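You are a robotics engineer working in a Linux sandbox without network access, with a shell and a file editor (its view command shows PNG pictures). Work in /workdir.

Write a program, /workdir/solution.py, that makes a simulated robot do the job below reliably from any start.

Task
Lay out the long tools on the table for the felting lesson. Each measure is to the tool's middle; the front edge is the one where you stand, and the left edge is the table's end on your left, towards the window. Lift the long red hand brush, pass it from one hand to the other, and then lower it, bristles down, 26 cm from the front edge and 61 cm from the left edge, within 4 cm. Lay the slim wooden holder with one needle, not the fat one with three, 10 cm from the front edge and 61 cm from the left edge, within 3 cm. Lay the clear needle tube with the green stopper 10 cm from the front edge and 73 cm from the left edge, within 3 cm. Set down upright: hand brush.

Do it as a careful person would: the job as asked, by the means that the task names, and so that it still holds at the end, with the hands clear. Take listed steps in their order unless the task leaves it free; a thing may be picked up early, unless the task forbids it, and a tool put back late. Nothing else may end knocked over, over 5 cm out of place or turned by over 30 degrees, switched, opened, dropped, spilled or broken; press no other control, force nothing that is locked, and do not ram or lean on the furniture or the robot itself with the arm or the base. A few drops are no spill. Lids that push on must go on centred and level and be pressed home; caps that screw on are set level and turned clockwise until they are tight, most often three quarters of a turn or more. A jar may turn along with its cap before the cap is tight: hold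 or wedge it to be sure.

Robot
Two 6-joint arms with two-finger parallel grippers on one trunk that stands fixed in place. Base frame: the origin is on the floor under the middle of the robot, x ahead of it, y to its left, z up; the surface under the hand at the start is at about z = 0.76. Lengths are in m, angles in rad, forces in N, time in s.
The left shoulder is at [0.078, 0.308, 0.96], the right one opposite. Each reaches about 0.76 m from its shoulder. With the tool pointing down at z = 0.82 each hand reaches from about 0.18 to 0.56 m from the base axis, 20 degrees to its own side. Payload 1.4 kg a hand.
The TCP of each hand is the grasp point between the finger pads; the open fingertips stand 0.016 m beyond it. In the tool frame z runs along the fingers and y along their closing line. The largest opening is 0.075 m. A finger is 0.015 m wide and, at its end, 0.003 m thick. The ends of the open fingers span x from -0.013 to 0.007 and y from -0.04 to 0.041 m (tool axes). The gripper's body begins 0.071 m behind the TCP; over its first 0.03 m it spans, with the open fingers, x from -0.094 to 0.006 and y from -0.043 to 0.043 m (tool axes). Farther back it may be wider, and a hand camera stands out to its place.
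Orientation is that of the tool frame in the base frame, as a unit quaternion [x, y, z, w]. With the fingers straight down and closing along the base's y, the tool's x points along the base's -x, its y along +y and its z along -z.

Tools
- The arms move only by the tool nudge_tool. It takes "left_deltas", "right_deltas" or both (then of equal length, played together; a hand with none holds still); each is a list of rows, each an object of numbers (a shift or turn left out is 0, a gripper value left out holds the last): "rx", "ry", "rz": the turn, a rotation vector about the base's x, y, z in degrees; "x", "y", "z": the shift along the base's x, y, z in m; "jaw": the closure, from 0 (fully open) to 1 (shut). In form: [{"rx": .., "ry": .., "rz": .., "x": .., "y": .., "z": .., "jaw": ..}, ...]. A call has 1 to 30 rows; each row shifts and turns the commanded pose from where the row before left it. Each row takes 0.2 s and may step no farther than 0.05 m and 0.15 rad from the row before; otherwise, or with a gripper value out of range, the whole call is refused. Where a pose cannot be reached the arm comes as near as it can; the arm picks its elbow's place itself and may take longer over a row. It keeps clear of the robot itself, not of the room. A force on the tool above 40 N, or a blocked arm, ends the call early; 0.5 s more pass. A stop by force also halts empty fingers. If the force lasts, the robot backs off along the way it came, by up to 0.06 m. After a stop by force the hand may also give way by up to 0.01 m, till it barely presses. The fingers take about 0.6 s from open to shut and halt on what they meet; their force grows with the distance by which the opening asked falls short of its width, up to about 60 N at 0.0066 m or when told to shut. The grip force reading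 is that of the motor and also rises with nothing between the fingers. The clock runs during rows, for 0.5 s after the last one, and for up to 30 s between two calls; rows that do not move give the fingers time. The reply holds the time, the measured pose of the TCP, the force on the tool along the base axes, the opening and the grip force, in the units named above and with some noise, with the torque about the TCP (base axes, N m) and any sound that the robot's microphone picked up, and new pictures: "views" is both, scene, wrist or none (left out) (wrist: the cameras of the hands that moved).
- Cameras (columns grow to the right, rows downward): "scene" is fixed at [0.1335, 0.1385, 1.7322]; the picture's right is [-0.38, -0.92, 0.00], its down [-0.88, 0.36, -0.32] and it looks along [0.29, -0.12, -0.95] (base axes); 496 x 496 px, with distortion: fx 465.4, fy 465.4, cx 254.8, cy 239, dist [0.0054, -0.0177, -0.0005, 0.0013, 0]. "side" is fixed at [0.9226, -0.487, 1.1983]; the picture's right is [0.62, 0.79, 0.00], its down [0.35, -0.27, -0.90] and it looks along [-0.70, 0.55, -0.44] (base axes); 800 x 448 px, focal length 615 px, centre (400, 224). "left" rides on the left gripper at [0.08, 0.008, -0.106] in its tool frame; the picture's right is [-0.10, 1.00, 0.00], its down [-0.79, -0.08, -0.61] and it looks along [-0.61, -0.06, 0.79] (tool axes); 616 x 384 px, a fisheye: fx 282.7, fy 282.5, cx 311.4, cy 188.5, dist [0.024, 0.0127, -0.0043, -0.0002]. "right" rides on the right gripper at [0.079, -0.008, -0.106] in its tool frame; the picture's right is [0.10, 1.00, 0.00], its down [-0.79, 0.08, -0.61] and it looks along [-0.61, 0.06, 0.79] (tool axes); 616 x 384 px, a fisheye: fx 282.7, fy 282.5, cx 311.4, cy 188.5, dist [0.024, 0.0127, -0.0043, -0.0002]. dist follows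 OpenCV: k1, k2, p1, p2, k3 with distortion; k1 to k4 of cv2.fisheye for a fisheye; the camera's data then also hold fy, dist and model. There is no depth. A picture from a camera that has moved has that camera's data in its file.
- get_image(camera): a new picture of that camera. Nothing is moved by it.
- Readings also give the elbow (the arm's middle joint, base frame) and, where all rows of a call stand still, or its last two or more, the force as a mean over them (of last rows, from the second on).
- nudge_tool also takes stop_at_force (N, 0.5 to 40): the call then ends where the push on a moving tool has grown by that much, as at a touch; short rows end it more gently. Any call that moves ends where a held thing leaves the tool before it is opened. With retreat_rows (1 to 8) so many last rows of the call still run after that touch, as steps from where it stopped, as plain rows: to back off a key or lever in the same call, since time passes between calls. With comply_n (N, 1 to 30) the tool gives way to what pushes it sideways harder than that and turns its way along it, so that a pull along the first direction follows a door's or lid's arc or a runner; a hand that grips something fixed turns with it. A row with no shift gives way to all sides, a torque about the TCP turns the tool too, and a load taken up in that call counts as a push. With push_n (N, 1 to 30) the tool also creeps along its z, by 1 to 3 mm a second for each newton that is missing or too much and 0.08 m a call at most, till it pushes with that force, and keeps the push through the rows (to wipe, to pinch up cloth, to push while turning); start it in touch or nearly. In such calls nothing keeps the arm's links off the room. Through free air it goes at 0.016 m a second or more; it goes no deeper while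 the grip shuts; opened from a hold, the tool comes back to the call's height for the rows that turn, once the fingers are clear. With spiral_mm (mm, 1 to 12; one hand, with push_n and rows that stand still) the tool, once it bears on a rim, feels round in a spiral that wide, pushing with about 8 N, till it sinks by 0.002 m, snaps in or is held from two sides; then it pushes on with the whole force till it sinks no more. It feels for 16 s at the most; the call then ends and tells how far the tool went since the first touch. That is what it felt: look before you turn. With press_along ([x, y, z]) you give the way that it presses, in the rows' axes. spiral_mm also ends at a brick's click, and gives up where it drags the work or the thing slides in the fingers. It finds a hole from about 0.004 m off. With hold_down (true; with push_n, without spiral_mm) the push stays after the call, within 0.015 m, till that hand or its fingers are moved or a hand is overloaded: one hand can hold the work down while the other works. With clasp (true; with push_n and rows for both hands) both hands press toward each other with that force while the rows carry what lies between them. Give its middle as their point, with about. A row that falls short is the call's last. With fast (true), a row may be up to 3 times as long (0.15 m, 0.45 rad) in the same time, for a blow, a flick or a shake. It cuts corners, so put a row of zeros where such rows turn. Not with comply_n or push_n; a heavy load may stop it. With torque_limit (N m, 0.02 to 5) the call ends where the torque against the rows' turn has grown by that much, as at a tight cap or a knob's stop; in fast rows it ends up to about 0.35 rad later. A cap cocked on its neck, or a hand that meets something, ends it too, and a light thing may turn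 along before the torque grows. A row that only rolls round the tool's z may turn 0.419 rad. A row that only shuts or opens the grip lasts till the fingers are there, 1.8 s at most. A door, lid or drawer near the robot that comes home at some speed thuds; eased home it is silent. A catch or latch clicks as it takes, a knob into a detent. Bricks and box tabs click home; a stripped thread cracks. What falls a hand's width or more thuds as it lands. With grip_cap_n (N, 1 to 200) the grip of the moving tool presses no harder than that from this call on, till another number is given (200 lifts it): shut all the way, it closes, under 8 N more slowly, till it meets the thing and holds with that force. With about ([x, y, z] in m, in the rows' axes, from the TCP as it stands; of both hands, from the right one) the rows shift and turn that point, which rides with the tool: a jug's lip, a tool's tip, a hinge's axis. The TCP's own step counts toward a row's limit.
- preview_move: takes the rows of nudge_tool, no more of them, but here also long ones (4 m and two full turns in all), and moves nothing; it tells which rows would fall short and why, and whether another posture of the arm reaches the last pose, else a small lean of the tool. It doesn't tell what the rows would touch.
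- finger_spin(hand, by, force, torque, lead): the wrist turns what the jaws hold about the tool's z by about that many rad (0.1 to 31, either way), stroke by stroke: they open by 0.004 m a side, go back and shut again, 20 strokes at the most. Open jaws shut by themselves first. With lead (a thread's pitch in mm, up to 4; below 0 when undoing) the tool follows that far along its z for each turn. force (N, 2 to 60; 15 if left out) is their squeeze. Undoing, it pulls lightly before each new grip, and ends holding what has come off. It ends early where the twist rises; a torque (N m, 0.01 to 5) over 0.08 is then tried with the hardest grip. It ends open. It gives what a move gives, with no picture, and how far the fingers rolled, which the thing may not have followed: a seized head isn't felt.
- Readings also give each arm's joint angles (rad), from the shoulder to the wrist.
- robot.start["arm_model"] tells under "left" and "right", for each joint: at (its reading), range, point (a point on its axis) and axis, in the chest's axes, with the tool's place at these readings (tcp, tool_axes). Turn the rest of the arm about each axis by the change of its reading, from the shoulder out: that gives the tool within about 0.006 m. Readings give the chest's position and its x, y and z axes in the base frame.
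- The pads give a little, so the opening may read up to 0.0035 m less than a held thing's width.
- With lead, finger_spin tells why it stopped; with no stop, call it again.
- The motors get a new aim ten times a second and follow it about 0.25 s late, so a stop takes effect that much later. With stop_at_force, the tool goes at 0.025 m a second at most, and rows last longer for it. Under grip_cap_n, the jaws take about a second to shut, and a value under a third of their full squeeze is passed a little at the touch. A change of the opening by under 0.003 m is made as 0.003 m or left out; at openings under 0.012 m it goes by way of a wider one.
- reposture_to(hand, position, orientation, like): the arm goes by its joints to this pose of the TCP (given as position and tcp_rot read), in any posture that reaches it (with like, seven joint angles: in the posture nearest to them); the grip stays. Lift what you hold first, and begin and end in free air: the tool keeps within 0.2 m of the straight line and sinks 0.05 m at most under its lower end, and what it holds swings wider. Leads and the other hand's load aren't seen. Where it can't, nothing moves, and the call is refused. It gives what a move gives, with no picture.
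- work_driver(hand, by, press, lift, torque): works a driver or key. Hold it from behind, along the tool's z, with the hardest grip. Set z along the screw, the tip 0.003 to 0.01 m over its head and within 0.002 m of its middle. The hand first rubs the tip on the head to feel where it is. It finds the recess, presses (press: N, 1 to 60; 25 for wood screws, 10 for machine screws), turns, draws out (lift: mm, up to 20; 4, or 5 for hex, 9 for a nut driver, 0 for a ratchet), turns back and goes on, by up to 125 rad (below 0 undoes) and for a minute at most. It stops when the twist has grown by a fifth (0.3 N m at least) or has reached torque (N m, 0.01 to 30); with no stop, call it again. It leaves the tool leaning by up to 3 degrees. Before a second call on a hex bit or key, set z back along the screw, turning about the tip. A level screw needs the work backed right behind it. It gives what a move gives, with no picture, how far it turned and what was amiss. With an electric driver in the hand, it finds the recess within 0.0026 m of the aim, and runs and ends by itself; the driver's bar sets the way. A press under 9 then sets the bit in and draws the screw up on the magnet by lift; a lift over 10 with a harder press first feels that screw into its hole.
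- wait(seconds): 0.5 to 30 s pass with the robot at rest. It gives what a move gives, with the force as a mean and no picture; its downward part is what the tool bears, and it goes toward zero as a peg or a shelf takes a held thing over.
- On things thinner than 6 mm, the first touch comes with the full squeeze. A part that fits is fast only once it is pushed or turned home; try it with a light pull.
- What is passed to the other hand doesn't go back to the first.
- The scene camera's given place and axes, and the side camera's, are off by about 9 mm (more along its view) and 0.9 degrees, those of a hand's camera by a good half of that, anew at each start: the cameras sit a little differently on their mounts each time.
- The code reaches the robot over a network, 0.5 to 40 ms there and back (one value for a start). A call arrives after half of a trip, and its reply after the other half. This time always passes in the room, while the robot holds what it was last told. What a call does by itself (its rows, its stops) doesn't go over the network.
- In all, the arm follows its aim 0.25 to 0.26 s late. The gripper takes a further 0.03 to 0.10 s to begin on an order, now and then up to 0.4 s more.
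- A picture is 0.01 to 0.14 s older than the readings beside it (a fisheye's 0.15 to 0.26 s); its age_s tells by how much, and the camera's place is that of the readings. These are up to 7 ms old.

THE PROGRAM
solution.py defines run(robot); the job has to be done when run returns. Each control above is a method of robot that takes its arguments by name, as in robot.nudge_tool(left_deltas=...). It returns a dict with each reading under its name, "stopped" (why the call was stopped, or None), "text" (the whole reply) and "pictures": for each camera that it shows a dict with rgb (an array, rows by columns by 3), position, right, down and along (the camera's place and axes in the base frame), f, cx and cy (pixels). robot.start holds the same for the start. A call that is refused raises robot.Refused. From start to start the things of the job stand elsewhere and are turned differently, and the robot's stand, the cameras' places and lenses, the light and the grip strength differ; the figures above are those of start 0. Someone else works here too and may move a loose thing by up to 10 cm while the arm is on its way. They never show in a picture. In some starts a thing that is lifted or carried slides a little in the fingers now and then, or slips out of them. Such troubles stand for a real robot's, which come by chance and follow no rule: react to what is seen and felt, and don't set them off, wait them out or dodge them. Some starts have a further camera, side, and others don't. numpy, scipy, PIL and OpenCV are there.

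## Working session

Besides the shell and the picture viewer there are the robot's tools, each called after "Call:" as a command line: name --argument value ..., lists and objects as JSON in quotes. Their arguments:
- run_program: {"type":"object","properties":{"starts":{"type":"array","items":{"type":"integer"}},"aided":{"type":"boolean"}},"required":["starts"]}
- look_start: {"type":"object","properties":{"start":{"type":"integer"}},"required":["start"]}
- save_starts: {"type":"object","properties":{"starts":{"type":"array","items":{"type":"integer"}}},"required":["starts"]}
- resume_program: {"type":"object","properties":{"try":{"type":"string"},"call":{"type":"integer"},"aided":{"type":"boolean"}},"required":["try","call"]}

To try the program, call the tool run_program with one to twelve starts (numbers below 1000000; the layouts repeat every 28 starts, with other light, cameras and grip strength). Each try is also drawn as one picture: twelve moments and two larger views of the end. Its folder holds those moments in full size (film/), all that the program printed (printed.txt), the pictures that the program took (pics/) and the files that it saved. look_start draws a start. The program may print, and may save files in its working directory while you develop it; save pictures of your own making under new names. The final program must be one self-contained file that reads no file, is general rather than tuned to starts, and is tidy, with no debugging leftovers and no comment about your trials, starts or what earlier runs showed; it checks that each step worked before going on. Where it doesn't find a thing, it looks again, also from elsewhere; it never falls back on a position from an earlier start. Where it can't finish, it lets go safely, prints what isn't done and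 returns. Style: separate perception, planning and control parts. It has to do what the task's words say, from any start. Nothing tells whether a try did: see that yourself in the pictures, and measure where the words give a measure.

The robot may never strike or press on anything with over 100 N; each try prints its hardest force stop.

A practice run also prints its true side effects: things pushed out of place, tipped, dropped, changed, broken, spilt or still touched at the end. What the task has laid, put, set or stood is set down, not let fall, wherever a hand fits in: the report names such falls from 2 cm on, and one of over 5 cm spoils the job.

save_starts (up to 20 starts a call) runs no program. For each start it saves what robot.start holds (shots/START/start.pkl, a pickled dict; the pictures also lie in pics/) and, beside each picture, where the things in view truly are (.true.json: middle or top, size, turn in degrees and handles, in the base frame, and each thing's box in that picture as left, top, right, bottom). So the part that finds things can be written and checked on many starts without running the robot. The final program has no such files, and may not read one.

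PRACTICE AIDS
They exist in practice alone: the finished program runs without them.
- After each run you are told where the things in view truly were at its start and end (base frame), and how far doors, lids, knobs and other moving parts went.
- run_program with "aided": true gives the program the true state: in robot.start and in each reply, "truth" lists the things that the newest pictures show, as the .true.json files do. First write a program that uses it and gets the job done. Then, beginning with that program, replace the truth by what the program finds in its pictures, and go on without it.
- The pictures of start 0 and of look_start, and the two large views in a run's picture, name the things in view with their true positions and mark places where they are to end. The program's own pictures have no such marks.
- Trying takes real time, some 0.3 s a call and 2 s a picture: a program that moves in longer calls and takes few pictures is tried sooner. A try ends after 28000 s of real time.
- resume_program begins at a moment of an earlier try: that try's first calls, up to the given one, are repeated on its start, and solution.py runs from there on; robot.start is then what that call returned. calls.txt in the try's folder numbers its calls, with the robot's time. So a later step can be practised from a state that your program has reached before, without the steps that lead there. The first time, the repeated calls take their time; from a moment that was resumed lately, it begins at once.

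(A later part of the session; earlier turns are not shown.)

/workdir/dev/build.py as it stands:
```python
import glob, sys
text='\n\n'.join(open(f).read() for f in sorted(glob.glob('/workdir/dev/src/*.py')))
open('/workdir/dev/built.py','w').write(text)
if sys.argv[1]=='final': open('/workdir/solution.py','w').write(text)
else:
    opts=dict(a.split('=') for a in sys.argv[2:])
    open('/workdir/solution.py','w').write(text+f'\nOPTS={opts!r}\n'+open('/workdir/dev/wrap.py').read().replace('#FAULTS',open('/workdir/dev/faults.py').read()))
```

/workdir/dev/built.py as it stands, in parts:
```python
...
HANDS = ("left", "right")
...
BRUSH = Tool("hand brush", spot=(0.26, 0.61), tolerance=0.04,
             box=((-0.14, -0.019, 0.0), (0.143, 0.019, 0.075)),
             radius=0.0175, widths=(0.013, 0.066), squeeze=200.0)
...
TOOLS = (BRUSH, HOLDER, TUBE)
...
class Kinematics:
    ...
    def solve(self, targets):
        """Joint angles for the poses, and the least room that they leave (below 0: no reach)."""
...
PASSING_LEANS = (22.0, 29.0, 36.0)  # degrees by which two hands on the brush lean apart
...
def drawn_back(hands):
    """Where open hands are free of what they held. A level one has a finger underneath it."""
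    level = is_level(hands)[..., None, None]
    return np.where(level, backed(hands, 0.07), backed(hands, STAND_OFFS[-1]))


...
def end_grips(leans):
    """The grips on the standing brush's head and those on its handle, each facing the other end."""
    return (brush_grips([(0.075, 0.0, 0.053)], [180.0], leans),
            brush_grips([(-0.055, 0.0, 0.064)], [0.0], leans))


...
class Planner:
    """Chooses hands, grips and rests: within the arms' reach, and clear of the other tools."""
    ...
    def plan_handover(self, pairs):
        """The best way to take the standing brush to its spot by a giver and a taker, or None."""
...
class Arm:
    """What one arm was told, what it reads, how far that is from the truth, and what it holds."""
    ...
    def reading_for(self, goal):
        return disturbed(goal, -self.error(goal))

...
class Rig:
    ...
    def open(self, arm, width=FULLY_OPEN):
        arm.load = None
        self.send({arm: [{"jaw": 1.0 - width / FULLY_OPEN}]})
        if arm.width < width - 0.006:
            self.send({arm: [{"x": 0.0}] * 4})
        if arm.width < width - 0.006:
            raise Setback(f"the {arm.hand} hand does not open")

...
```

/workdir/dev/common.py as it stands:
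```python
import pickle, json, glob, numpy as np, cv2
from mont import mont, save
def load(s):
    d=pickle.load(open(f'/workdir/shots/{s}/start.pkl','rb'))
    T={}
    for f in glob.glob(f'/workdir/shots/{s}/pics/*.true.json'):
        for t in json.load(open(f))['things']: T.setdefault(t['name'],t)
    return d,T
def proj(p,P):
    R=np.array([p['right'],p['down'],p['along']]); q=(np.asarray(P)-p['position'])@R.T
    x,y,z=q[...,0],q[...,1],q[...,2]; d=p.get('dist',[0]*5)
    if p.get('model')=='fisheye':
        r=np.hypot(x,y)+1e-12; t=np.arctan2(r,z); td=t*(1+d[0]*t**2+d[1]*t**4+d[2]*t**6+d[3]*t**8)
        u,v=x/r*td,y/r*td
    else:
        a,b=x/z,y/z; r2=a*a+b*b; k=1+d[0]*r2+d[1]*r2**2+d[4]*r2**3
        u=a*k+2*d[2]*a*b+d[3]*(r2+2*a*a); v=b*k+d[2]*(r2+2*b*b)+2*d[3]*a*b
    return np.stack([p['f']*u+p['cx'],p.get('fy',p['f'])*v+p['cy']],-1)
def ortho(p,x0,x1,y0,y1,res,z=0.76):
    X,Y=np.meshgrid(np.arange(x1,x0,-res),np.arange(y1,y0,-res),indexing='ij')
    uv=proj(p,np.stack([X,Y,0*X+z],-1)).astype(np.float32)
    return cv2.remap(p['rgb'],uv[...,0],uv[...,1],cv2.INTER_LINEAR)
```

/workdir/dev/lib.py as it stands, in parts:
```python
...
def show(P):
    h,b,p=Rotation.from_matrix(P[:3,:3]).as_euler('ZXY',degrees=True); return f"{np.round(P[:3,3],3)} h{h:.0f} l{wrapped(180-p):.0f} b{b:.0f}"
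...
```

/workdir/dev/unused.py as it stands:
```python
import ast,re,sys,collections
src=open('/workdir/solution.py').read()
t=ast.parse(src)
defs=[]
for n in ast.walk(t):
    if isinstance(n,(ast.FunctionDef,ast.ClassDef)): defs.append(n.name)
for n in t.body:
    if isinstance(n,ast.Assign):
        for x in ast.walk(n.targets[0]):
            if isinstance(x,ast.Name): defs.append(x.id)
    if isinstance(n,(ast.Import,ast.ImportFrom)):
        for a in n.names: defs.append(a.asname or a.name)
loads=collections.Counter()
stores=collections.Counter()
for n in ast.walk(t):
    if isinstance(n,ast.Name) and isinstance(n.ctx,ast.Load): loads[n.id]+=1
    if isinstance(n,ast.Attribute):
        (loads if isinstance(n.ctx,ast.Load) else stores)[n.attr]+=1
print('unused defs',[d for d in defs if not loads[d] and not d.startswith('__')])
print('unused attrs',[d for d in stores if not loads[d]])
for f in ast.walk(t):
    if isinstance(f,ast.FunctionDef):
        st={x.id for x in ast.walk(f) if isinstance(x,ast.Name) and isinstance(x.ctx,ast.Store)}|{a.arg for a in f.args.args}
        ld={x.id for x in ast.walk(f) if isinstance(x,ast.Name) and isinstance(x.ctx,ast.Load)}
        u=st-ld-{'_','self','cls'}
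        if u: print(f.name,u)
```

Call:
run_program --starts '[969209]' --aided true

```text
start 969209: the program ran to its end; ended at 178 s after 98 calls; force stops 0; side effects: none; picture: runs/029_start969209/film.png
truly, at the start (base frame, m): hand brush middle [0.535, 0.203, 0.799], turned -100.0 degrees; craft table top [0.78, -0.15, 0.76], turned -90.0 degrees; slim wooden needle holder middle [0.38, -0.26, 0.766], turned 0.0 degrees; spare needle tube middle [0.476, -0.251, 0.769], turned -90.0 degrees; needle tube stopper middle [0.43, -0.251, 0.769], turned -90.0 degrees; needle peg middle [0.379, -0.304, 0.766], turned 0.0 degrees; spare felting needle middle [0.478, -0.249, 0.764], turned -90.0 degrees; kitchen scale tare button middle [0.614, 0.435, 0.779], slid to -0.0 (shut 0.0, open 0.002); lilac wool tuft middle [0.617, 0.35, 0.771]; tool drawer middle [0.499, 0.27, 0.664], slid to 0.0 (shut 0.0, open 0.3); punch cap middle [0.639, -0.277, 0.775], turned -85.0 degrees; clear needle guard middle [0.668, -0.095, 0.786], slid to -0.0 (shut 0.0, open 0.022); wooden holder handle middle [0.663, -0.249, 0.773], turned -90.0 degrees; guard lock collar middle [0.676, -0.105, 0.786], turned to -0.0 degrees (shut 0.0, open 60.0)
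truly, at the end (base frame, m): hand brush middle [0.553, -0.002, 0.799], turned 80.0 degrees; craft table top [0.78, -0.15, 0.76], turned -90.0 degrees; slim wooden needle holder middle [0.38, -0.26, 0.766], turned 0.0 degrees; spare needle tube middle [0.476, -0.251, 0.769], turned -90.0 degrees; clear needle guard middle [0.668, -0.095, 0.786], slid to -0.0 (shut 0.0, open 0.022); guard lock collar middle [0.676, -0.105, 0.786], turned to -0.0 degrees (shut 0.0, open 60.0); seven-needle felting punch middle [0.694, -0.131, 0.786], turned 36.0 degrees; spare felting needle middle [0.478, -0.249, 0.764], turned -90.0 degrees; needle tube stopper middle [0.43, -0.251, 0.769], turned -90.0 degrees; wooden holder handle middle [0.663, -0.249, 0.773], turned -90.0 degrees; punch cap middle [0.639, -0.277, 0.775], turned -85.0 degrees; felting pad middle [0.733, -0.134, 0.766]; wooden three-needle holder middle [0.695, -0.249, 0.773], turned -90.0 degrees; holder needle middle [0.73, -0.248, 0.778], turned -90.0 degrees; holder needle middle [0.73, -0.245, 0.771], turned -90.0 degrees; square shade card middle [0.774, -0.088, 0.772], its own corners [[0.711, -0.086, 0.772], [0.776, -0.15, 0.772], [0.836, -0.09, 0.772], [0.771, -0.026, 0.772]], 100% lying open
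truly, parts that move: kitchen scale tare button slides from 0 (shut) to 2 (open) mm: -0 at the start, -0 to -0 on the way, -0 at the end; tool drawer slides from 0 (shut) to 300 (open) mm: 0 at the start, 0 to 0 on the way, 0 at the end; clear needle guard slides from 0 (shut) to 22 (open) mm: -0 at the start, -0 to -0 on the way, -0 at the end; guard lock collar turns from 0 (shut) to 60 (open) degrees: -0 at the start, -0 to -0 on the way, -0 at the end; notions drawer slides from 0 (shut) to 300 (open) mm: 0 at the start, 0 to 0 on the way, 0 at the end
Done: all three tools were seen in their places.
calls 98 sim 177.0 real 385
```

```bash
cd /workdir; cut -c1-220 runs/029_start969209/dev.txt | head -60; ls runs/029_start969209
```

```text
[  1    3.0]   moved left [0.27 0.46 1.  ] h-0 l2 b0 5mm 1.0deg w0.075 
[  1    3.0]   moved right [ 0.27 -0.4   1.  ] h-0 l2 b0 2mm 0.8deg w0.075 
[  4    7.1]   moved left [0.39 0.54 1.  ] h-0 l10 b0 3mm 0.5deg w0.075 
[  4    7.1]   moved right [ 0.41 -0.22  1.  ] h-0 l10 b0 3mm 0.5deg w0.075 
[  6   12.0]   moved left [0.36 0.22 1.02] h-0 l12 b0 3mm 0.7deg w0.075 
[  6   12.0]   moved right [ 0.28 -0.06  1.  ] h-0 l5 b0 3mm 0.5deg w0.075 
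[  7   12.9] map True [0.29  0.607 0.76 ] y-0.2 p0.0 r0.0 [array([-2.7,  3.1,  2.2]), array([-5.2,  5.1, -0.1])] [ -0.1  -6.5 -11.4] [ 1.1 -0.3 -0.3]
[  7   12.9]   corner error [ 0.4 -3.4  0. ] [ 0.   0.  -0.2]
[  9   26.4]   look left [0.362 0.214 1.021] h5 l14 b-3 err [ 0.5 -4.9  2.1] [-2.7 -2.8  5.2] None 
[  9   26.4]   look right [ 0.282 -0.058  0.995] h3 l6 b-1 err [ 0.5  0.2 -3.2] [-1.2 -1.3  2.5] None 
[  9   26.4]   find hand brush [0.534 0.201 0.76 ] y-100.6 p0.1 r0.0  TRUE(9) [0.534 0.199 0.799] y-100.0 t0 z[0.76, 0.838]
[  9   26.4]   find slim needle holder [ 0.378 -0.269  0.766] y-90.2 p0.0 r0.0  TRUE(9) [ 0.377 -0.264  0.766] y0.0 t90 z[0.76, 0.771]
[  9   26.4]   find needle tube [ 0.469 -0.251  0.769] y-0.8 p0.0 r0.0  TRUE(9) [ 0.473 -0.255  0.769] y-90.0 t90 z[0.756, 0.781]
[  9   26.4] SEE_TO hand brush
[  9   26.4]   handover plan None brush [0.534 0.201 0.76 ] y-100.6 p0.1 r0.0
[  9   26.4] PICK_UP left hand brush 
[ 10   52.3]   moved right [ 0.27 -0.4   1.  ] h-0 l2 b0 1mm 0.6deg w0.075 
[ 11   56.8]   moved left [0.485 0.125 0.901] h79 l10 b-0 3mm 0.4deg w0.075 
[ 12   57.7]   look left [0.488 0.128 0.904] h80 l11 b-1 err [ 2.3 -2.1  0.8] [-1.6 -3.8  5.5] None 
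[ 12   57.7]   find hand brush [0.535 0.2   0.76 ] y-100.9 p-0.1 r-0.1  TRUE(12) [0.534 0.199 0.799] y-100.0 t0 z[0.76, 0.838]
[ 13   60.1]   moved left [0.515 0.121 0.857] h79 l10 b0 6mm 0.8deg w0.075 
[ 14   61.2]   look left [0.513 0.118 0.861] h79 l10 b-0 err [ 0.8 -3.3  0.2] [-1.4 -3.8  5.3] None 
[ 14   61.2]   find hand brush [0.536 0.2   0.76 ] y-101.3 p-0.1 r-0.0  TRUE(14) [0.534 0.199 0.799] y-100.0 t0 z[0.76, 0.838]
[ 18   65.7]   settled left [0.521 0.126 0.833] h79 l10 b0 [-0.4 -0.  -1.4] [ 0.   0.7 -0.2] lag [-0.3 -1.3  2.9] [ 0.2  0.  -0.1]
[ 22   68.8]   lowered left [0.521 0.126 0.813] h79 l10 b0 [ 1.1 -0.6  0.6] [-0.2 -0.5  0.1] lag [ 2.  -2.3  5.5] [-0.4 -0.6  0.1] [4.8, -2.0, 2.1]
[ 23   70.2]   shut left 0.0357 58.7 [0.075 0.    0.054] h-180 l10 b0
[ 23   70.2] SET_DOWN left
[ 23   70.2]   rest [0.429 0.146 0.76 ] y99.8 p0.0 r0.0 hand [0.416 0.22  0.814] h-80 l10 b0
[ 26   85.2]   moved left [0.416 0.22  0.869] h-80 l10 b0 2mm 0.8deg w0.0357 
[ 28   86.1]   look left [0.411 0.222 0.87 ] h-80 l9 b-2 err [-2.8 -3.2  0.7] [-1.1 -1.8  5.3] None 
[ 28   86.1]   look right [ 0.268 -0.398  1.001] h0 l3 b1 err [-2.2  1.2 -1.6] [-0.7 -0.7  2.7] None 
[ 28   86.1]   expected [0.422 0.148 0.815] y99.8 p-0.7 r2.4 grip [0.075 0.    0.054] h-180 l10 b0
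[ 28   86.1]   measured [0.421 0.147 0.816] y100.2 p0.3 r2.4 grip [ 0.075 -0.001  0.054] h180 l9 b-0 mid [0.423 0.147 0.855]  TRUE(28) [0.422 0.147 0.856] y101.0 t2 z[0.815, 0.896]
[ 29   89.1]   settled left [0.417 0.22  0.831] h-81 l9 b-0 [ 0.1 -0.9  0.1] [-0.6  0.4  0.2] lag [-0.4  0.6  0.8] [-0.1  0.6  0.2]
[ 34   93.1]   lowered left [0.417 0.22  0.811] h-81 l9 b-0 [-0.4 -0.3  2. ] [ 0.2  0.  -0. ] lag [-0.9 -0.1  0.1] [ 0.2  0.  -0. ] [-6.0, 2.5, -0.2]
[ 37   96.7]   moved left [0.415 0.234 0.902] h-81 l9 b0 7mm 1.2deg w0.0617 
[ 40   98.6]   look left [0.413 0.232 0.896] h-80 l9 b-1 err [-2.7 -3.7  0.4] [-1.3 -1.9  5.3] None 
[ 40   98.6]   look right [ 0.268 -0.398  1.001] h0 l3 b1 err [-2.2  1.2 -1.6] [-0.7 -0.7  2.7] None 
[ 40   98.6]   find hand brush [0.429 0.148 0.76 ] y100.0 p0.3 r-0.0  TRUE(40) [0.428 0.148 0.799] y100.0 t0 z[0.76, 0.838]
[ 40   98.6]   handover plan ('left', '[0.075 0.    0.053] h180 l29 b0', '[ 0.468 -0.004  0.86 ] y89.8 p0.0 r0.0', '[-0.055  0.     0.064] h-0 l29 b0') brush [0.429 0.148 0.76 ] y100.0 p0.3 r-0.0
[ 40   98.6] PICK_UP left hand brush 
[ 41  104.8]   moved left [0.408 0.266 0.891] h-80 l29 b0 3mm 0.6deg w0.0748 
[ 42  105.7]   look left [0.41  0.269 0.89 ] h-81 l28 b-2 err [-2.  -0.6  2.2] [-0.7 -0.4  4.7] None 
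[ 42  105.7]   find hand brush [0.429 0.149 0.759] y100.0 p-0.1 r-0.0  TRUE(42) [0.428 0.148 0.799] y100.0 t0 z[0.76, 0.838]
[ 43  107.9]   moved left [0.412 0.244 0.851] h-80 l29 b0 6mm 0.9deg w0.0748 
[ 44  108.8]   look left [0.414 0.245 0.857] h-80 l29 b1 err [-2.2  0.6  3.2] [-1.2 -0.4  4.8] None 
[ 44  108.8]   find hand brush [0.429 0.148 0.759] y99.9 p-0.1 r-0.1  TRUE(44) [0.428 0.148 0.799] y100.0 t0 z[0.76, 0.838]
[ 50  114.9]   settled left [0.416 0.222 0.832] h-80 l29 b0 [-0.5  0.3 -2.1] [0.3 0.3 0.2] lag [-0.1 -0.2 -3.6] [0.2 0.7 0.2]
[ 56  119.5]   lowered left [0.416 0.222 0.812] h-80 l29 b0 [-0.2  0.2 -0. ] [ 0.  -0.2 -0.2] lag [ 2.6 -0.5  3.8] [ 0.5 -0.7 -0.2] [0.4, 0.2, 1.9]
[ 57  120.8]   shut left 0.0357 59.3 [ 0.075 -0.     0.053] h180 l29 b0
[ 57  120.8] HAND_OVER 
[ 58  125.4]   moved left [0.468 0.071 0.913] h-90 l29 b0 9mm 1.5deg w0.0357 
[ 59  130.6]   moved right [ 0.466 -0.099  0.994] h90 l30 b1 4mm 0.6deg w0.075 
[ 61  131.5]   look left [0.462 0.073 0.906] h-90 l28 b-1 err [-4.6 -1.4  1.6] [-1.2  0.3  4.8] None 
[ 61  131.5]   look right [ 0.469 -0.101  0.997] h89 l29 b-0 err [ 0.5 -1.2 -0.9] [-0.8 -2.2  2. ] None 
[ 61  131.5]   expected [ 0.46  -0.001  0.852] y90.0 p-0.8 r1.4 grip [ 0.075 -0.     0.053] h180 l29 b0
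[ 61  131.5]   measured [ 0.46  -0.001  0.853] y91.0 p-0.8 r1.4 grip [ 0.074 -0.001  0.052] h179 l29 b0 mid [ 0.461 -0.001  0.892]  TRUE(61) [ 0.461 -0.002  0.893] y91.0 t1 z[0.851, 0.934]
[ 62  134.1]   moved right [ 0.464 -0.079  0.955] h91 l30 b1 3mm 0.6deg w0.075 
[ 64  135.1]   look left [0.462 0.073 0.905] h-90 l28 b-1 err [-4.6 -1.5  1.6] [-1.3  0.3  4.8] None 
[ 64  135.1]   look right [ 0.464 -0.081  0.956] h91 l29 b1 err [ 0.9 -1.8 -1.4] [-0.8 -2.2  2. ] None 
calls.txt
dev.txt
film
film.png
log.pkl
look009.pkl
look012.pkl
look014.pkl
look028.pkl
look040.pkl
look042.pkl
look044.pkl
look061.pkl
look064.pkl
look071.pkl
look075.pkl
look098.pkl
map.pkl
pics
plan009.pkl
plan040.pkl
printed.txt
solution.py
```

```bash
cd /workdir/dev; cat > t34.py <<'E'
from lib import *
d,T=load(17); D=pickle.load(open('/workdir/runs/029_start969209/plan009.pkl','rb'))
arms=[Arm(d,h) for h in HANDS]
for a in arms: a.bias=D['bias'][a.hand]
print(arms[0].kinematics.limits.T)
places={t:D['places'][t.name] for t in TOOLS}; P=Planner(D['corner'],places)
head,handle=end_grips((10,)+PASSING_LEANS)
for a in arms:
    for nm,G in (('head',head),('handle',handle)):
        for g in G.poses:
            H=a.reading_for(places[BRUSH]@g)
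            q,r=a.kinematics.solve([H,drawn_back(H)]); print(a.hand,nm,show(H),np.round(q[0],2),np.round(r,2))
print(P.plan_handover([arms,arms[::-1]]))
E
python t34.py
```

```text
[[-2.583 -1.536  0.035 -1.536  0.035 -2.059]
 [ 3.019  2.059  3.054  1.536  3.107  2.059]]
left head [0.521 0.132 0.811] h74 l12 b3 [0.33 1.08 0.84 1.29 1.78 1.63] [0.13 0.05]
left head [0.521 0.132 0.811] h74 l24 b3 [0.4  1.13 0.75 1.37 1.98 1.71] [ 0.1  -1.03]
left head [0.521 0.132 0.811] h74 l31 b3 [0.44 1.19 0.67 1.44 2.1  1.77] [ 0.07 -1.06]
left head [0.521 0.132 0.811] h74 l38 b3 [0.48 1.27 0.54 1.54 2.21 1.83] [-1.   -1.03]
left handle [0.543 0.26  0.822] h-106 l9 b-4 [ 0.12  1.04  0.88  1.31  1.43 -1.72] [0.15 0.03]
left handle [0.543 0.26  0.822] h-106 l21 b-4 [ 0.05  1.12  0.73  1.44  1.23 -1.81] [ 0.09 -1.07]
left handle [0.543 0.26  0.822] h-106 l28 b-4 [ 0.01  1.2   0.59  1.54  1.12 -1.86] [-1.   -1.04]
left handle [0.543 0.26  0.822] h-106 l35 b-4 [-0.02  1.33  0.34  1.54  1.02 -1.92] [-1.06 -1.11]
right head [0.52  0.127 0.816] h77 l11 b1 [ 0.75  1.32  0.59  1.14  1.45 -0.57] [-1.26 -1.23]
right head [0.52  0.127 0.816] h77 l23 b1 [ 0.72  1.15  0.52  0.98  1.32 -0.56] [-1.13 -1.22]
right head [0.52  0.127 0.816] h77 l30 b1 [ 0.7   1.7   0.07  1.38  1.25 -0.56] [-1.04 -1.1 ]
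right head [0.52  0.127 0.816] h77 l37 b1 [ 0.68  1.35  0.39  0.86  1.18 -0.54] [-1.01 -0.02]
right handle [0.544 0.255 0.827] h-103 l9 b-2 [0.84 1.32 0.43 1.14 1.62 2.64] [-1.24 -1.28]
right handle [0.544 0.255 0.827] h-103 l21 b-2 [0.86 1.32 0.43 1.14 1.72 2.67] [-1.25 -1.28]
right handle [0.544 0.255 0.827] h-103 l28 b-2 [0.87 1.32 0.48 1.14 1.77 2.67] [-1.26 -1.29]
right handle [0.544 0.255 0.827] h-103 l35 b-2 [0.87 1.32 0.53 1.14 1.81 2.64] [-1.28 -1.29]
None
```

```bash
cd /workdir/dev; python build.py final; python unused.py; awk 'length>100' ../solution.py | wc -l; tail -12 ../solution.py; md5sum ../solution.py
```

```text
unused defs ['run']
unused attrs []
0
            return False
        return True


def run(robot):
    job = Job(robot)
    try:
        job.do()
        print("Done: all three tools were seen in their places.")
    except Failure as failure:
        job.let_go()
        print(f"Stopped: {failure}. Not done: {', '.join(tool.name for tool in job.undone)}.")
122035cbc77444684b0f8ec3de3eeea3  ../solution.py
```

Call:
run_program --starts '[45743,437438,37660,141143,505957,950946,458368,792799,899053,807479]' --aided false

```text
start 45743: the program ran to its end; ended at 208 s after 114 calls; force stops 0; side effects: none; picture: runs/030_start45743/film.png
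truly, at the start (base frame, m): hand brush middle [0.439, 0.107, 0.799], turned -68.0 degrees; craft table top [0.78, -0.1, 0.76], turned -90.0 degrees; slim wooden needle holder middle [0.38, -0.21, 0.766], turned 0.0 degrees; spare needle tube middle [0.476, -0.201, 0.769], turned -90.0 degrees; needle peg middle [0.379, -0.254, 0.766], turned 0.0 degrees; needle tube stopper middle [0.43, -0.201, 0.769], turned -90.0 degrees; short felting needle middle [0.38, -0.275, 0.766], turned 0.0 degrees; spare felting needle middle [0.478, -0.199, 0.764], turned -90.0 degrees; spare felting needle middle [0.478, -0.201, 0.765], turned -89.0 degrees; kitchen scale tare button middle [0.614, 0.485, 0.779], slid to -0.0 (shut 0.0, open 0.002); lilac wool tuft middle [0.617, 0.4, 0.771]; tool drawer middle [0.499, 0.32, 0.664], slid to 0.0 (shut 0.0, open 0.3); punch cap middle [0.639, -0.227, 0.775], turned -85.0 degrees; wooden holder handle middle [0.663, -0.199, 0.773], turned -90.0 degrees; clear needle guard middle [0.668, -0.045, 0.786], slid to -0.0 (shut 0.0, open 0.022)
truly, at the end (base frame, m): hand brush middle [0.549, 0.047, 0.799], turned -100.0 degrees; craft table top [0.78, -0.1, 0.76], turned -90.0 degrees; slim wooden needle holder middle [0.376, 0.048, 0.766], turned 90.0 degrees; spare needle tube middle [0.394, -0.072, 0.769], turned -90.0 degrees; kitchen scale tare button middle [0.614, 0.485, 0.779], slid to -0.0 (shut 0.0, open 0.002); needle tube stopper middle [0.347, -0.072, 0.769], turned -90.0 degrees; lilac wool tuft middle [0.617, 0.4, 0.771]; spare felting needle middle [0.396, -0.073, 0.765], turned -90.0 degrees; notions drawer middle [0.499, -0.52, 0.664], slid to 0.0 (shut 0.0, open 0.3); spare felting needle middle [0.396, -0.07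, 0.764], turned -90.0 degrees; tool drawer middle [0.499, 0.32, 0.664], slid to 0.0 (shut 0.0, open 0.3)
truly, parts that move: kitchen scale tare button slides from 0 (shut) to 2 (open) mm: -0 at the start, -0 to -0 on the way, -0 at the end; tool drawer slides from 0 (shut) to 300 (open) mm: 0 at the start, 0 to 0 on the way, 0 at the end; clear needle guard slides from 0 (shut) to 22 (open) mm: -0 at the start, -0 to -0 on the way, -0 at the end; notions drawer slides from 0 (shut) to 300 (open) mm: 0 at the start, 0 to 0 on the way, 0 at the end; guard lock collar turns from 0 (shut) to 60 (open) degrees: -0 at the start, -0 to -0 on the way, -0 at the end
Done: all three tools were seen in their places.

start 437438: the program ran to its end; ended at 273 s after 138 calls; force stops 0; side effects: none; picture: runs/030_start437438/film.png
truly, at the start (base frame, m): hand brush middle [0.501, 0.068, 0.799], turned -112.0 degrees; craft table top [0.78, -0.15, 0.76], turned -90.0 degrees; slim wooden needle holder middle [0.38, -0.26, 0.766], turned 0.0 degrees; spare needle tube middle [0.476, -0.251, 0.769], turned -90.0 degrees; needle peg middle [0.379, -0.304, 0.766], turned 0.0 degrees; needle tube stopper middle [0.43, -0.251, 0.769], turned -90.0 degrees; spare felting needle middle [0.478, -0.249, 0.764], turned -90.0 degrees; spare felting needle middle [0.478, -0.251, 0.765], turned -89.0 degrees; kitchen scale tare button middle [0.614, 0.435, 0.779], slid to -0.0 (shut 0.0, open 0.002); lilac wool tuft middle [0.617, 0.35, 0.771]; kitchen scale middle [0.7, 0.49, 0.769], turned -90.0 degrees; yellow wool tuft middle [0.671, 0.28, 0.769]; punch cap middle [0.639, -0.277, 0.775], turned -85.0 degrees; wooden holder handle middle [0.663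, -0.249, 0.773], turned -90.0 degrees; brown wool tuft middle [0.741, 0.317, 0.771]; clear needle guard middle [0.668, -0.095, 0.786], slid to -0.0 (shut 0.0, open 0.022)
truly, at the end (base frame, m): hand brush middle [0.55, -0.004, 0.799], turned 90.0 degrees; craft table top [0.78, -0.15, 0.76], turned -90.0 degrees; slim wooden needle holder middle [0.381, -0.002, 0.766], turned 90.0 degrees; spare needle tube middle [0.395, -0.124, 0.769], turned -90.0 degrees; needle tube stopper middle [0.348, -0.124, 0.769], turned -90.0 degrees; spare felting needle middle [0.396, -0.124, 0.765], turned -89.0 degrees; spare felting needle middle [0.396, -0.122, 0.764], turned -89.0 degrees; kitchen scale tare button middle [0.614, 0.435, 0.779], slid to -0.0 (shut 0.0, open 0.002); lilac wool tuft middle [0.617, 0.35, 0.771]; notions drawer middle [0.499, -0.57, 0.664], slid to 0.0 (shut 0.0, open 0.3); punch cap middle [0.639, -0.277, 0.775], turned -85.0 degrees
truly, parts that move: kitchen scale tare button slides from 0 (shut) to 2 (open) mm: -0 at the start, -0 to -0 on the way, -0 at the end; clear needle guard slides from 0 (shut) to 22 (open) mm: -0 at the start, -0 to -0 on the way, -0 at the end; notions drawer slides from 0 (shut) to 300 (open) mm: 0 at the start, 0 to 0 on the way, 0 at the end; tool drawer slides from 0 (shut) to 300 (open) mm: 0 at the start, 0 to 0 on the way, 0 at the end; guard lock collar turns from 0 (shut) to 60 (open) degrees: -0 at the start, -0 to -0 on the way, -0 at the end
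Setback: the hand brush is not in the left hand.
Done: all three tools were seen in their places.

start 37660: the program ran to its end; ended at 206 s after 117 calls; force stops 0; side effects: none; picture: runs/030_start37660/film.png
truly, at the start (base frame, m): hand brush middle [0.472, 0.147, 0.799], turned -52.0 degrees; craft table top [0.78, -0.15, 0.76], turned -90.0 degrees; slim wooden needle holder middle [0.38, -0.26, 0.766], turned 0.0 degrees; spare needle tube middle [0.476, -0.251, 0.769], turned -90.0 degrees; needle peg middle [0.379, -0.304, 0.766], turned 0.0 degrees; short felting needle middle [0.38, -0.325, 0.766], turned 0.0 degrees; needle tube stopper middle [0.43, -0.251, 0.769], turned -90.0 degrees; spare felting needle middle [0.478, -0.251, 0.765], turned -89.0 degrees; spare felting needle middle [0.478, -0.249, 0.764], turned -90.0 degrees; punch cap middle [0.639, -0.277, 0.775], turned -85.0 degrees; wooden holder handle middle [0.663, -0.249, 0.773], turned -90.0 degrees; kitchen scale tare button middle [0.614, 0.435, 0.779], slid to -0.0 (shut 0.0, open 0.002); white foam block middle [0.677, -0.403, 0.77]; wooden three-needle holder middle [0.695, -0.249, 0.773], turned -90.0 degrees; lilac wool tuft middle [0.617, 0.35, 0.771]; leather thumb guard middle [0.709, -0.287, 0.764]
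truly, at the end (base frame, m): hand brush middle [0.553, -0.007, 0.799], turned -100.0 degrees; craft table top [0.78, -0.15, 0.76], turned -90.0 degrees; slim wooden needle holder middle [0.38, -0.007, 0.766], turned 90.0 degrees; spare needle tube middle [0.394, -0.127, 0.769], turned -90.0 degrees; needle tube stopper middle [0.348, -0.127, 0.769], turned -90.0 degrees; spare felting needle middle [0.396, -0.128, 0.765], turned -90.0 degrees; spare felting needle middle [0.396, -0.126, 0.764], turned -90.0 degrees; kitchen scale tare button middle [0.614, 0.435, 0.779], slid to -0.0 (shut 0.0, open 0.002); lilac wool tuft middle [0.617, 0.35, 0.771]; punch cap middle [0.639, -0.277, 0.775], turned -85.0 degrees; notions drawer middle [0.499, -0.57, 0.664], slid to 0.0 (shut 0.0, open 0.3)
truly, parts that move: kitchen scale tare button slides from 0 (shut) to 2 (open) mm: -0 at the start, -0 to -0 on the way, -0 at the end; notions drawer slides from 0 (shut) to 300 (open) mm: 0 at the start, 0 to 0 on the way, 0 at the end; clear needle guard slides from 0 (shut) to 22 (open) mm: -0 at the start, -0 to -0 on the way, -0 at the end; guard lock collar turns from 0 (shut) to 60 (open) degrees: -0 at the start, -0 to -0 on the way, -0 at the end; tool drawer slides from 0 (shut) to 300 (open) mm: 0 at the start, 0 to 0 on the way, 0 at the end
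Done: all three tools were seen in their places.

start 141143: the program ran to its end; ended at 218 s after 123 calls; force stops 0; side effects: none; picture: runs/030_start141143/film.png
truly, at the start (base frame, m): hand brush middle [0.482, 0.156, 0.799], turned 37.0 degrees; craft table top [0.78, -0.1, 0.76], turned -90.0 degrees; slim wooden needle holder middle [0.38, -0.21, 0.766], turned 0.0 degrees; spare needle tube middle [0.476, -0.201, 0.769], turned -90.0 degrees; needle tube stopper middle [0.43, -0.201, 0.769], turned -90.0 degrees; needle peg middle [0.379, -0.254, 0.766], turned 0.0 degrees; short felting needle middle [0.38, -0.275, 0.766], turned 0.0 degrees; spare felting needle middle [0.478, -0.199, 0.764], turned -90.0 degrees; spare felting needle middle [0.478, -0.201, 0.765], turned -89.0 degrees; kitchen scale tare button middle [0.614, 0.485, 0.779], slid to -0.0 (shut 0.0, open 0.002); punch cap middle [0.639, -0.227, 0.775], turned -85.0 degrees; lilac wool tuft middle [0.617, 0.4, 0.771]; wooden holder handle middle [0.663, -0.199, 0.773], turned -90.0 degrees; clear needle guard middle [0.668, -0.045, 0.786], slid to -0.0 (shut 0.0, open 0.022); guard lock collar middle [0.676, -0.055, 0.786], turned to -0.0 degrees (shut 0.0, open 60.0); wooden three-needle holder middle [0.695, -0.199, 0.773], turned -90.0 degrees
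truly, at the end (base frame, m): hand brush middle [0.548, 0.047, 0.799], turned -100.0 degrees; craft table top [0.78, -0.1, 0.76], turned -90.0 degrees; slim wooden needle holder middle [0.381, 0.049, 0.766], turned 90.0 degrees; spare needle tube middle [0.394, -0.071, 0.769], turned -90.0 degrees; needle tube stopper middle [0.348, -0.071, 0.769], turned -90.0 degrees; kitchen scale tare button middle [0.614, 0.485, 0.779], slid to -0.0 (shut 0.0, open 0.002); spare felting needle middle [0.396, -0.071, 0.765], turned -90.0 degrees; lilac wool tuft middle [0.617, 0.4, 0.771]; spare felting needle middle [0.396, -0.069, 0.764], turned -90.0 degrees; notions drawer middle [0.499, -0.52, 0.664], slid to 0.0 (shut 0.0, open 0.3); tool drawer middle [0.499, 0.32, 0.664], slid to 0.0 (shut 0.0, open 0.3)
truly, parts that move: kitchen scale tare button slides from 0 (shut) to 2 (open) mm: -0 at the start, -0 to -0 on the way, -0 at the end; clear needle guard slides from 0 (shut) to 22 (open) mm: -0 at the start, -0 to -0 on the way, -0 at the end; guard lock collar turns from 0 (shut) to 60 (open) degrees: -0 at the start, -0 to -0 on the way, -0 at the end; notions drawer slides from 0 (shut) to 300 (open) mm: 0 at the start, 0 to 0 on the way, 0 at the end; tool drawer slides from 0 (shut) to 300 (open) mm: 0 at the start, 0 to 0 on the way, 0 at the end
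Done: all three tools were seen in their places.

start 505957: the program ran to its end; ended at 220 s after 131 calls; force stops 0; side effects: none; picture: runs/030_start505957/film.png
truly, at the start (base frame, m): hand brush middle [0.501, 0.093, 0.799], turned 98.0 degrees; craft table top [0.78, -0.1, 0.76], turned -90.0 degrees; slim wooden needle holder middle [0.38, -0.21, 0.766], turned 0.0 degrees; spare needle tube middle [0.476, -0.201, 0.769], turned -90.0 degrees; needle peg middle [0.379, -0.254, 0.766], turned 0.0 degrees; needle tube stopper middle [0.43, -0.201, 0.769], turned -90.0 degrees; spare felting needle middle [0.478, -0.199, 0.764], turned -90.0 degrees; spare felting needle middle [0.478, -0.201, 0.765], turned -89.0 degrees; kitchen scale tare button middle [0.614, 0.485, 0.779], slid to -0.0 (shut 0.0, open 0.002); tool drawer middle [0.499, 0.32, 0.664], slid to 0.0 (shut 0.0, open 0.3); lilac wool tuft middle [0.617, 0.4, 0.771]; punch cap middle [0.639, -0.227, 0.775], turned -85.0 degrees; wooden holder handle middle [0.663, -0.199, 0.773], turned -90.0 degrees; clear needle guard middle [0.668, -0.045, 0.786], slid to -0.0 (shut 0.0, open 0.022); guard lock collar middle [0.676, -0.055, 0.786], turned to -0.0 degrees (shut 0.0, open 60.0); yellow wool tuft middle [0.671, 0.33, 0.769]
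truly, at the end (base frame, m): hand brush middle [0.554, 0.048, 0.799], turned 80.0 degrees; craft table top [0.78, -0.1, 0.76], turned -90.0 degrees; slim wooden needle holder middle [0.38, 0.05, 0.766], turned 90.0 degrees; spare needle tube middle [0.393, -0.074, 0.769], turned -89.0 degrees; needle tube stopper middle [0.347, -0.074, 0.769], turned -89.0 degrees; spare felting needle middle [0.395, -0.075, 0.765], turned -89.0 degrees; kitchen scale tare button middle [0.614, 0.485, 0.779], slid to -0.0 (shut 0.0, open 0.002); spare felting needle middle [0.395, -0.072, 0.764], turned -90.0 degrees; lilac wool tuft middle [0.617, 0.4, 0.771]; notions drawer middle [0.499, -0.52, 0.664], slid to 0.0 (shut 0.0, open 0.3); tool drawer middle [0.499, 0.32, 0.664], slid to 0.0 (shut 0.0, open 0.3)
truly, parts that move: kitchen scale tare button slides from 0 (shut) to 2 (open) mm: -0 at the start, -0 to -0 on the way, -0 at the end; tool drawer slides from 0 (shut) to 300 (open) mm: 0 at the start, 0 to 0 on the way, 0 at the end; clear needle guard slides from 0 (shut) to 22 (open) mm: -0 at the start, -0 to -0 on the way, -0 at the end; guard lock collar turns from 0 (shut) to 60 (open) degrees: -0 at the start, -0 to -0 on the way, -0 at the end; notions drawer slides from 0 (shut) to 300 (open) mm: 0 at the start, 0 to 0 on the way, 0 at the end
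Done: all three tools were seen in their places.

start 950946: the program ran to its end; ended at 219 s after 135 calls; force stops 0; side effects: none; picture: runs/030_start950946/film.png
truly, at the start (base frame, m): hand brush middle [0.392, 0.079, 0.799], turned 3.0 degrees; craft table top [0.78, -0.05, 0.76], turned -90.0 degrees; slim wooden needle holder middle [0.38, -0.16, 0.766], turned 0.0 degrees; spare needle tube middle [0.476, -0.151, 0.769], turned -90.0 degrees; needle peg middle [0.379, -0.204, 0.766], turned 0.0 degrees; needle tube stopper middle [0.43, -0.151, 0.769], turned -90.0 degrees; spare felting needle middle [0.478, -0.151, 0.765], turned -89.0 degrees; spare felting needle middle [0.478, -0.149, 0.764], turned -90.0 degrees; punch cap middle [0.639, -0.177, 0.775], turned -85.0 degrees; tool drawer middle [0.499, 0.37, 0.664], slid to 0.0 (shut 0.0, open 0.3); lilac wool tuft middle [0.617, 0.45, 0.771]; kitchen scale tare button middle [0.614, 0.535, 0.779], slid to -0.0 (shut 0.0, open 0.002); wooden holder handle middle [0.663, -0.149, 0.773], turned -90.0 degrees
truly, at the end (base frame, m): hand brush middle [0.551, 0.105, 0.799], turned 90.0 degrees; craft table top [0.78, -0.05, 0.76], turned -90.0 degrees; slim wooden needle holder middle [0.382, 0.105, 0.766], turned 90.0 degrees; spare needle tube middle [0.393, -0.016, 0.769], turned -90.0 degrees; notions drawer middle [0.499, -0.47, 0.664], slid to 0.0 (shut 0.0, open 0.3); tool drawer middle [0.499, 0.37, 0.664], slid to 0.0 (shut 0.0, open 0.3); lilac wool tuft middle [0.617, 0.45, 0.771]; kitchen scale tare button middle [0.614, 0.535, 0.779], slid to -0.0 (shut 0.0, open 0.002); needle tube stopper middle [0.346, -0.016, 0.769], turned -90.0 degrees;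 needle peg middle [0.425, 0.104, 0.766], turned 90.0 degrees; spare felting needle middle [0.395, -0.017, 0.765], turned -90.0 degrees; spare felting needle middle [0.395, -0.014, 0.764], turned -89.0 degrees
truly, parts that move: tool drawer slides from 0 (shut) to 300 (open) mm: 0 at the start, 0 to 0 on the way, 0 at the end; kitchen scale tare button slides from 0 (shut) to 2 (open) mm: -0 at the start, -0 to -0 on the way, -0 at the end; notions drawer slides from 0 (shut) to 300 (open) mm: 0 at the start, 0 to 0 on the way, 0 at the end; clear needle guard slides from 0 (shut) to 22 (open) mm: -0 at the start, -0 to -0 on the way, -0 at the end; guard lock collar turns from 0 (shut) to 60 (open) degrees: -0 at the start, -0 to -0 on the way, -0 at the end
Done: all three tools were seen in their places.

start 458368: the program ran to its end; ended at 214 s after 123 calls; force stops 0; side effects: none; picture: runs/030_start458368/film.png
truly, at the start (base frame, m): hand brush middle [0.463, 0.186, 0.799], turned 117.0 degrees; craft table top [0.78, -0.1, 0.76], turned -90.0 degrees; slim wooden needle holder middle [0.38, -0.21, 0.766], turned 0.0 degrees; spare needle tube middle [0.476, -0.201, 0.769], turned -90.0 degrees; needle tube stopper middle [0.43, -0.201, 0.769], turned -90.0 degrees; needle peg middle [0.379, -0.254, 0.766], turned 0.0 degrees; short felting needle middle [0.38, -0.275, 0.766], turned 0.0 degrees; spare felting needle middle [0.478, -0.199, 0.764], turned -90.0 degrees; spare felting needle middle [0.478, -0.201, 0.765], turned -89.0 degrees; punch cap middle [0.639, -0.227, 0.775], turned -85.0 degrees; kitchen scale tare button middle [0.614, 0.485, 0.779], slid to -0.0 (shut 0.0, open 0.002); wooden holder handle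 middle [0.663, -0.199, 0.773], turned -90.0 degrees; lilac wool tuft middle [0.617, 0.4, 0.771]; clear needle guard middle [0.668, -0.045, 0.786], slid to -0.0 (shut 0.0, open 0.022); guard lock collar middle [0.676, -0.055, 0.786], turned to -0.0 degrees (shut 0.0, open 60.0); tool drawer middle [0.499, 0.32, 0.664], slid to 0.0 (shut 0.0, open 0.3)
truly, at the end (base frame, m): hand brush middle [0.549, 0.058, 0.799], turned 70.0 degrees; slim wooden needle holder middle [0.378, 0.054, 0.766], turned 90.0 degrees; spare needle tube middle [0.395, -0.065, 0.769], turned -89.0 degrees; kitchen scale tare button middle [0.614, 0.485, 0.779], slid to -0.0 (shut 0.0, open 0.002); needle tube stopper middle [0.348, -0.065, 0.769], turned -89.0 degrees; lilac wool tuft middle [0.617, 0.4, 0.771]; notions drawer middle [0.499, -0.52, 0.664], slid to 0.0 (shut 0.0, open 0.3); spare felting needle middle [0.397, -0.066, 0.765], turned -89.0 degrees; tool drawer middle [0.499, 0.32, 0.664], slid to 0.0 (shut 0.0, open 0.3); spare felting needle middle [0.397, -0.063, 0.764], turned -89.0 degrees
truly, parts that move: kitchen scale tare button slides from 0 (shut) to 2 (open) mm: -0 at the start, -0 to -0 on the way, -0 at the end; clear needle guard slides from 0 (shut) to 22 (open) mm: -0 at the start, -0 to -0 on the way, -0 at the end; guard lock collar turns from 0 (shut) to 60 (open) degrees: -0 at the start, -0 to -0 on the way, -0 at the end; tool drawer slides from 0 (shut) to 300 (open) mm: 0 at the start, 0 to 0 on the way, 0 at the end; notions drawer slides from 0 (shut) to 300 (open) mm: 0 at the start, 0 to 0 on the way, 0 at the end
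Done: all three tools were seen in their places.

start 792799: the program ran to its end; ended at 354 s after 165 calls; force stops 0; side effects: none; picture: runs/030_start792799/film.png
truly, at the start (base frame, m): hand brush middle [0.405, 0.274, 0.799], turned -36.0 degrees; craft table top [0.73, -0.1, 0.76], turned -90.0 degrees; slim wooden needle holder middle [0.33, -0.21, 0.766], turned 0.0 degrees; spare needle tube middle [0.426, -0.201, 0.769], turned -90.0 degrees; needle tube stopper middle [0.38, -0.201, 0.769], turned -90.0 degrees; spare felting needle middle [0.428, -0.199, 0.764], turned -90.0 degrees; spare felting needle middle [0.428, -0.201, 0.765], turned -89.0 degrees; needle peg middle [0.329, -0.254, 0.766], turned 0.0 degrees; short felting needle middle [0.33, -0.275, 0.766], turned 0.0 degrees; punch cap middle [0.589, -0.227, 0.775], turned -85.0 degrees; wooden holder handle middle [0.613, -0.199, 0.773], turned -90.0 degrees; clear needle guard middle [0.618, -0.045, 0.786], slid to -0.0 (shut 0.0, open 0.022); guard lock collar middle [0.626, -0.055, 0.786], turned to -0.0 degrees (shut 0.0, open 60.0); seven-needle felting punch middle [0.644, -0.081, 0.786], turned 36.0 degrees; wooden three-needle holder middle [0.645, -0.199, 0.773], turned -90.0 degrees; yellow wool tuft middle [0.621, 0.33, 0.769]
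truly, at the end (base frame, m): hand brush middle [0.501, 0.047, 0.799], turned -100.0 degrees; craft table top [0.73, -0.1, 0.76], turned -90.0 degrees; slim wooden needle holder middle [0.33, -0.21, 0.766], turned 0.0 degrees; spare needle tube middle [0.426, -0.201, 0.769], turned -90.0 degrees; short felting needle middle [0.33, -0.275, 0.766], turned 0.0 degrees; needle peg middle [0.329, -0.254, 0.766], turned 0.0 degrees; needle tube stopper middle [0.38, -0.201, 0.769], turned -90.0 degrees; spare felting needle middle [0.428, -0.201, 0.765], turned -89.0 degrees; spare felting needle middle [0.428, -0.199, 0.764], turned -90.0 degrees; kitchen scale tare button middle [0.564, 0.485, 0.779], slid to -0.0 (shut 0.0, open 0.002); lilac wool tuft middle [0.567, 0.4, 0.771]; punch cap middle [0.589, -0.227, 0.775], turned -85.0 degrees; white foam block middle [0.627, -0.353, 0.77]; yellow wool tuft middle [0.621, 0.33, 0.769]
truly, parts that move: clear needle guard slides from 0 (shut) to 22 (open) mm: -0 at the start, -0 to -0 on the way, -0 at the end; guard lock collar turns from 0 (shut) to 60 (open) degrees: -0 at the start, -0 to -0 on the way, -0 at the end; kitchen scale tare button slides from 0 (shut) to 2 (open) mm: -0 at the start, -0 to -0 on the way, -0 at the end
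Setback: the slim needle holder is not where it was seen.
Setback: the slim needle holder is not where it was seen.
Setback: the slim needle holder is not where it was seen.
Setback: the slim needle holder is not where it was seen.
Setback: the slim needle holder is not where it was seen.
Setback: the slim needle holder is not where it was seen.
Setback: the slim needle holder is not where it was seen.
Setback: the slim needle holder is not where it was seen.
Setback: the slim needle holder is not where it was seen.
Setback: the slim needle holder is not where it was seen.
Setback: the slim needle holder is not where it was seen.
Setback: the slim needle holder is not where it was seen.
Stopped: the slim needle holder could not be laid. Not done: slim needle holder, needle tube.

start 899053: the program ran to its end; ended at 215 s after 125 calls; force stops 0; side effects: none; picture: runs/030_start899053/film.png
truly, at the start (base frame, m): hand brush middle [0.452, 0.022, 0.799], turned 91.0 degrees; craft table top [0.78, -0.15, 0.76], turned -90.0 degrees; slim wooden needle holder middle [0.38, -0.26, 0.766], turned 0.0 degrees; spare needle tube middle [0.476, -0.251, 0.769], turned -90.0 degrees; needle tube stopper middle [0.43, -0.251, 0.769], turned -90.0 degrees; needle peg middle [0.379, -0.304, 0.766], turned 0.0 degrees; spare felting needle middle [0.478, -0.249, 0.764], turned -90.0 degrees; spare felting needle middle [0.478, -0.251, 0.765], turned -89.0 degrees; kitchen scale tare button middle [0.614, 0.435, 0.779], slid to -0.0 (shut 0.0, open 0.002); punch cap middle [0.639, -0.277, 0.775], turned -85.0 degrees; lilac wool tuft middle [0.617, 0.35, 0.771]; tool drawer middle [0.499, 0.27, 0.664], slid to 0.0 (shut 0.0, open 0.3);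 wooden holder handle middle [0.663, -0.249, 0.773], turned -90.0 degrees; clear needle guard middle [0.668, -0.095, 0.786], slid to -0.0 (shut 0.0, open 0.022); guard lock collar middle [0.676, -0.105, 0.786], turned to -0.0 degrees (shut 0.0, open 60.0); seven-needle felting punch middle [0.694, -0.131, 0.786], turned 36.0 degrees
truly, at the end (base frame, m): hand brush middle [0.554, -0.005, 0.799], turned 79.0 degrees; craft table top [0.78, -0.15, 0.76], turned -90.0 degrees; slim wooden needle holder middle [0.379, -0.005, 0.766], turned 90.0 degrees; spare needle tube middle [0.394, -0.125, 0.769], turned -90.0 degrees; needle tube stopper middle [0.347, -0.125, 0.769], turned -90.0 degrees; spare felting needle middle [0.395, -0.126, 0.765], turned -89.0 degrees; spare felting needle middle [0.396, -0.123, 0.764], turned -90.0 degrees; kitchen scale tare button middle [0.614, 0.435, 0.779], slid to -0.0 (shut 0.0, open 0.002); lilac wool tuft middle [0.617, 0.35, 0.771]; notions drawer middle [0.499, -0.57, 0.664], slid to 0.0 (shut 0.0, open 0.3); punch cap middle [0.639, -0.277, 0.775], turned -85.0 degrees
truly, parts that move: kitchen scale tare button slides from 0 (shut) to 2 (open) mm: -0 at the start, -0 to -0 on the way, -0 at the end; tool drawer slides from 0 (shut) to 300 (open) mm: 0 at the start, 0 to 0 on the way, 0 at the end; clear needle guard slides from 0 (shut) to 22 (open) mm: -0 at the start, -0 to -0 on the way, -0 at the end; guard lock collar turns from 0 (shut) to 60 (open) degrees: -0 at the start, -0 to -0 on the way, -0 at the end; notions drawer slides from 0 (shut) to 300 (open) mm: 0 at the start, 0 to 0 on the way, 0 at the end
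Done: all three tools were seen in their places.

start 807479: the program ran to its end; ended at 217 s after 122 calls; force stops 0; side effects: none; picture: runs/030_start807479/film.png
truly, at the start (base frame, m): hand brush middle [0.313, 0.306, 0.799], turned -125.0 degrees; craft table top [0.73, -0.1, 0.76], turned -90.0 degrees; slim wooden needle holder middle [0.33, -0.21, 0.766], turned 0.0 degrees; spare needle tube middle [0.426, -0.201, 0.769], turned -90.0 degrees; needle tube stopper middle [0.38, -0.201, 0.769], turned -90.0 degrees; needle peg middle [0.329, -0.254, 0.766], turned 0.0 degrees; spare felting needle middle [0.428, -0.199, 0.764], turned -90.0 degrees; spare felting needle middle [0.428, -0.201, 0.765], turned -89.0 degrees; short felting needle middle [0.33, -0.275, 0.766], turned 0.0 degrees; punch cap middle [0.589, -0.227, 0.775], turned -85.0 degrees; wooden holder handle middle [0.613, -0.199, 0.773], turned -90.0 degrees; clear needle guard middle [0.618, -0.045, 0.786], slid to -0.0 (shut 0.0, open 0.022); guard lock collar middle [0.626, -0.055, 0.786], turned to -0.0 degrees (shut 0.0, open 60.0); seven-needle felting punch middle [0.644, -0.081, 0.786], turned 36.0 degrees; wooden three-needle holder middle [0.645, -0.199, 0.773], turned -90.0 degrees; leather thumb guard middle [0.659, -0.236, 0.764]
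truly, at the end (base frame, m): hand brush middle [0.503, 0.051, 0.799], turned 80.0 degrees; craft table top [0.73, -0.1, 0.76], turned -90.0 degrees; slim wooden needle holder middle [0.33, 0.048, 0.766], turned 90.0 degrees; spare needle tube middle [0.345, -0.072, 0.769], turned -90.0 degrees; kitchen scale tare button middle [0.564, 0.485, 0.779], slid to -0.0 (shut 0.0, open 0.002); lilac wool tuft middle [0.567, 0.4, 0.771]; needle tube stopper middle [0.298, -0.072, 0.769], turned -90.0 degrees; spare felting needle middle [0.347, -0.072, 0.765], turned -89.0 degrees; spare felting needle middle [0.347, -0.07, 0.764], turned -89.0 degrees; punch cap middle [0.589, -0.227, 0.775], turned -85.0 degrees; white foam block middle [0.627, -0.353, 0.77]; yellow wool tuft middle [0.621, 0.33, 0.769]
truly, parts that move: clear needle guard slides from 0 (shut) to 22 (open) mm: -0 at the start, -0 to -0 on the way, -0 at the end; guard lock collar turns from 0 (shut) to 60 (open) degrees: -0 at the start, -0 to -0 on the way, -0 at the end; kitchen scale tare button slides from 0 (shut) to 2 (open) mm: -0 at the start, -0 to -0 on the way, -0 at the end; tool drawer slides from 0 (shut) to 300 (open) mm: 0 at the start, 0 to 0 on the way, 0 at the end
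Done: all three tools were seen in their places.
```

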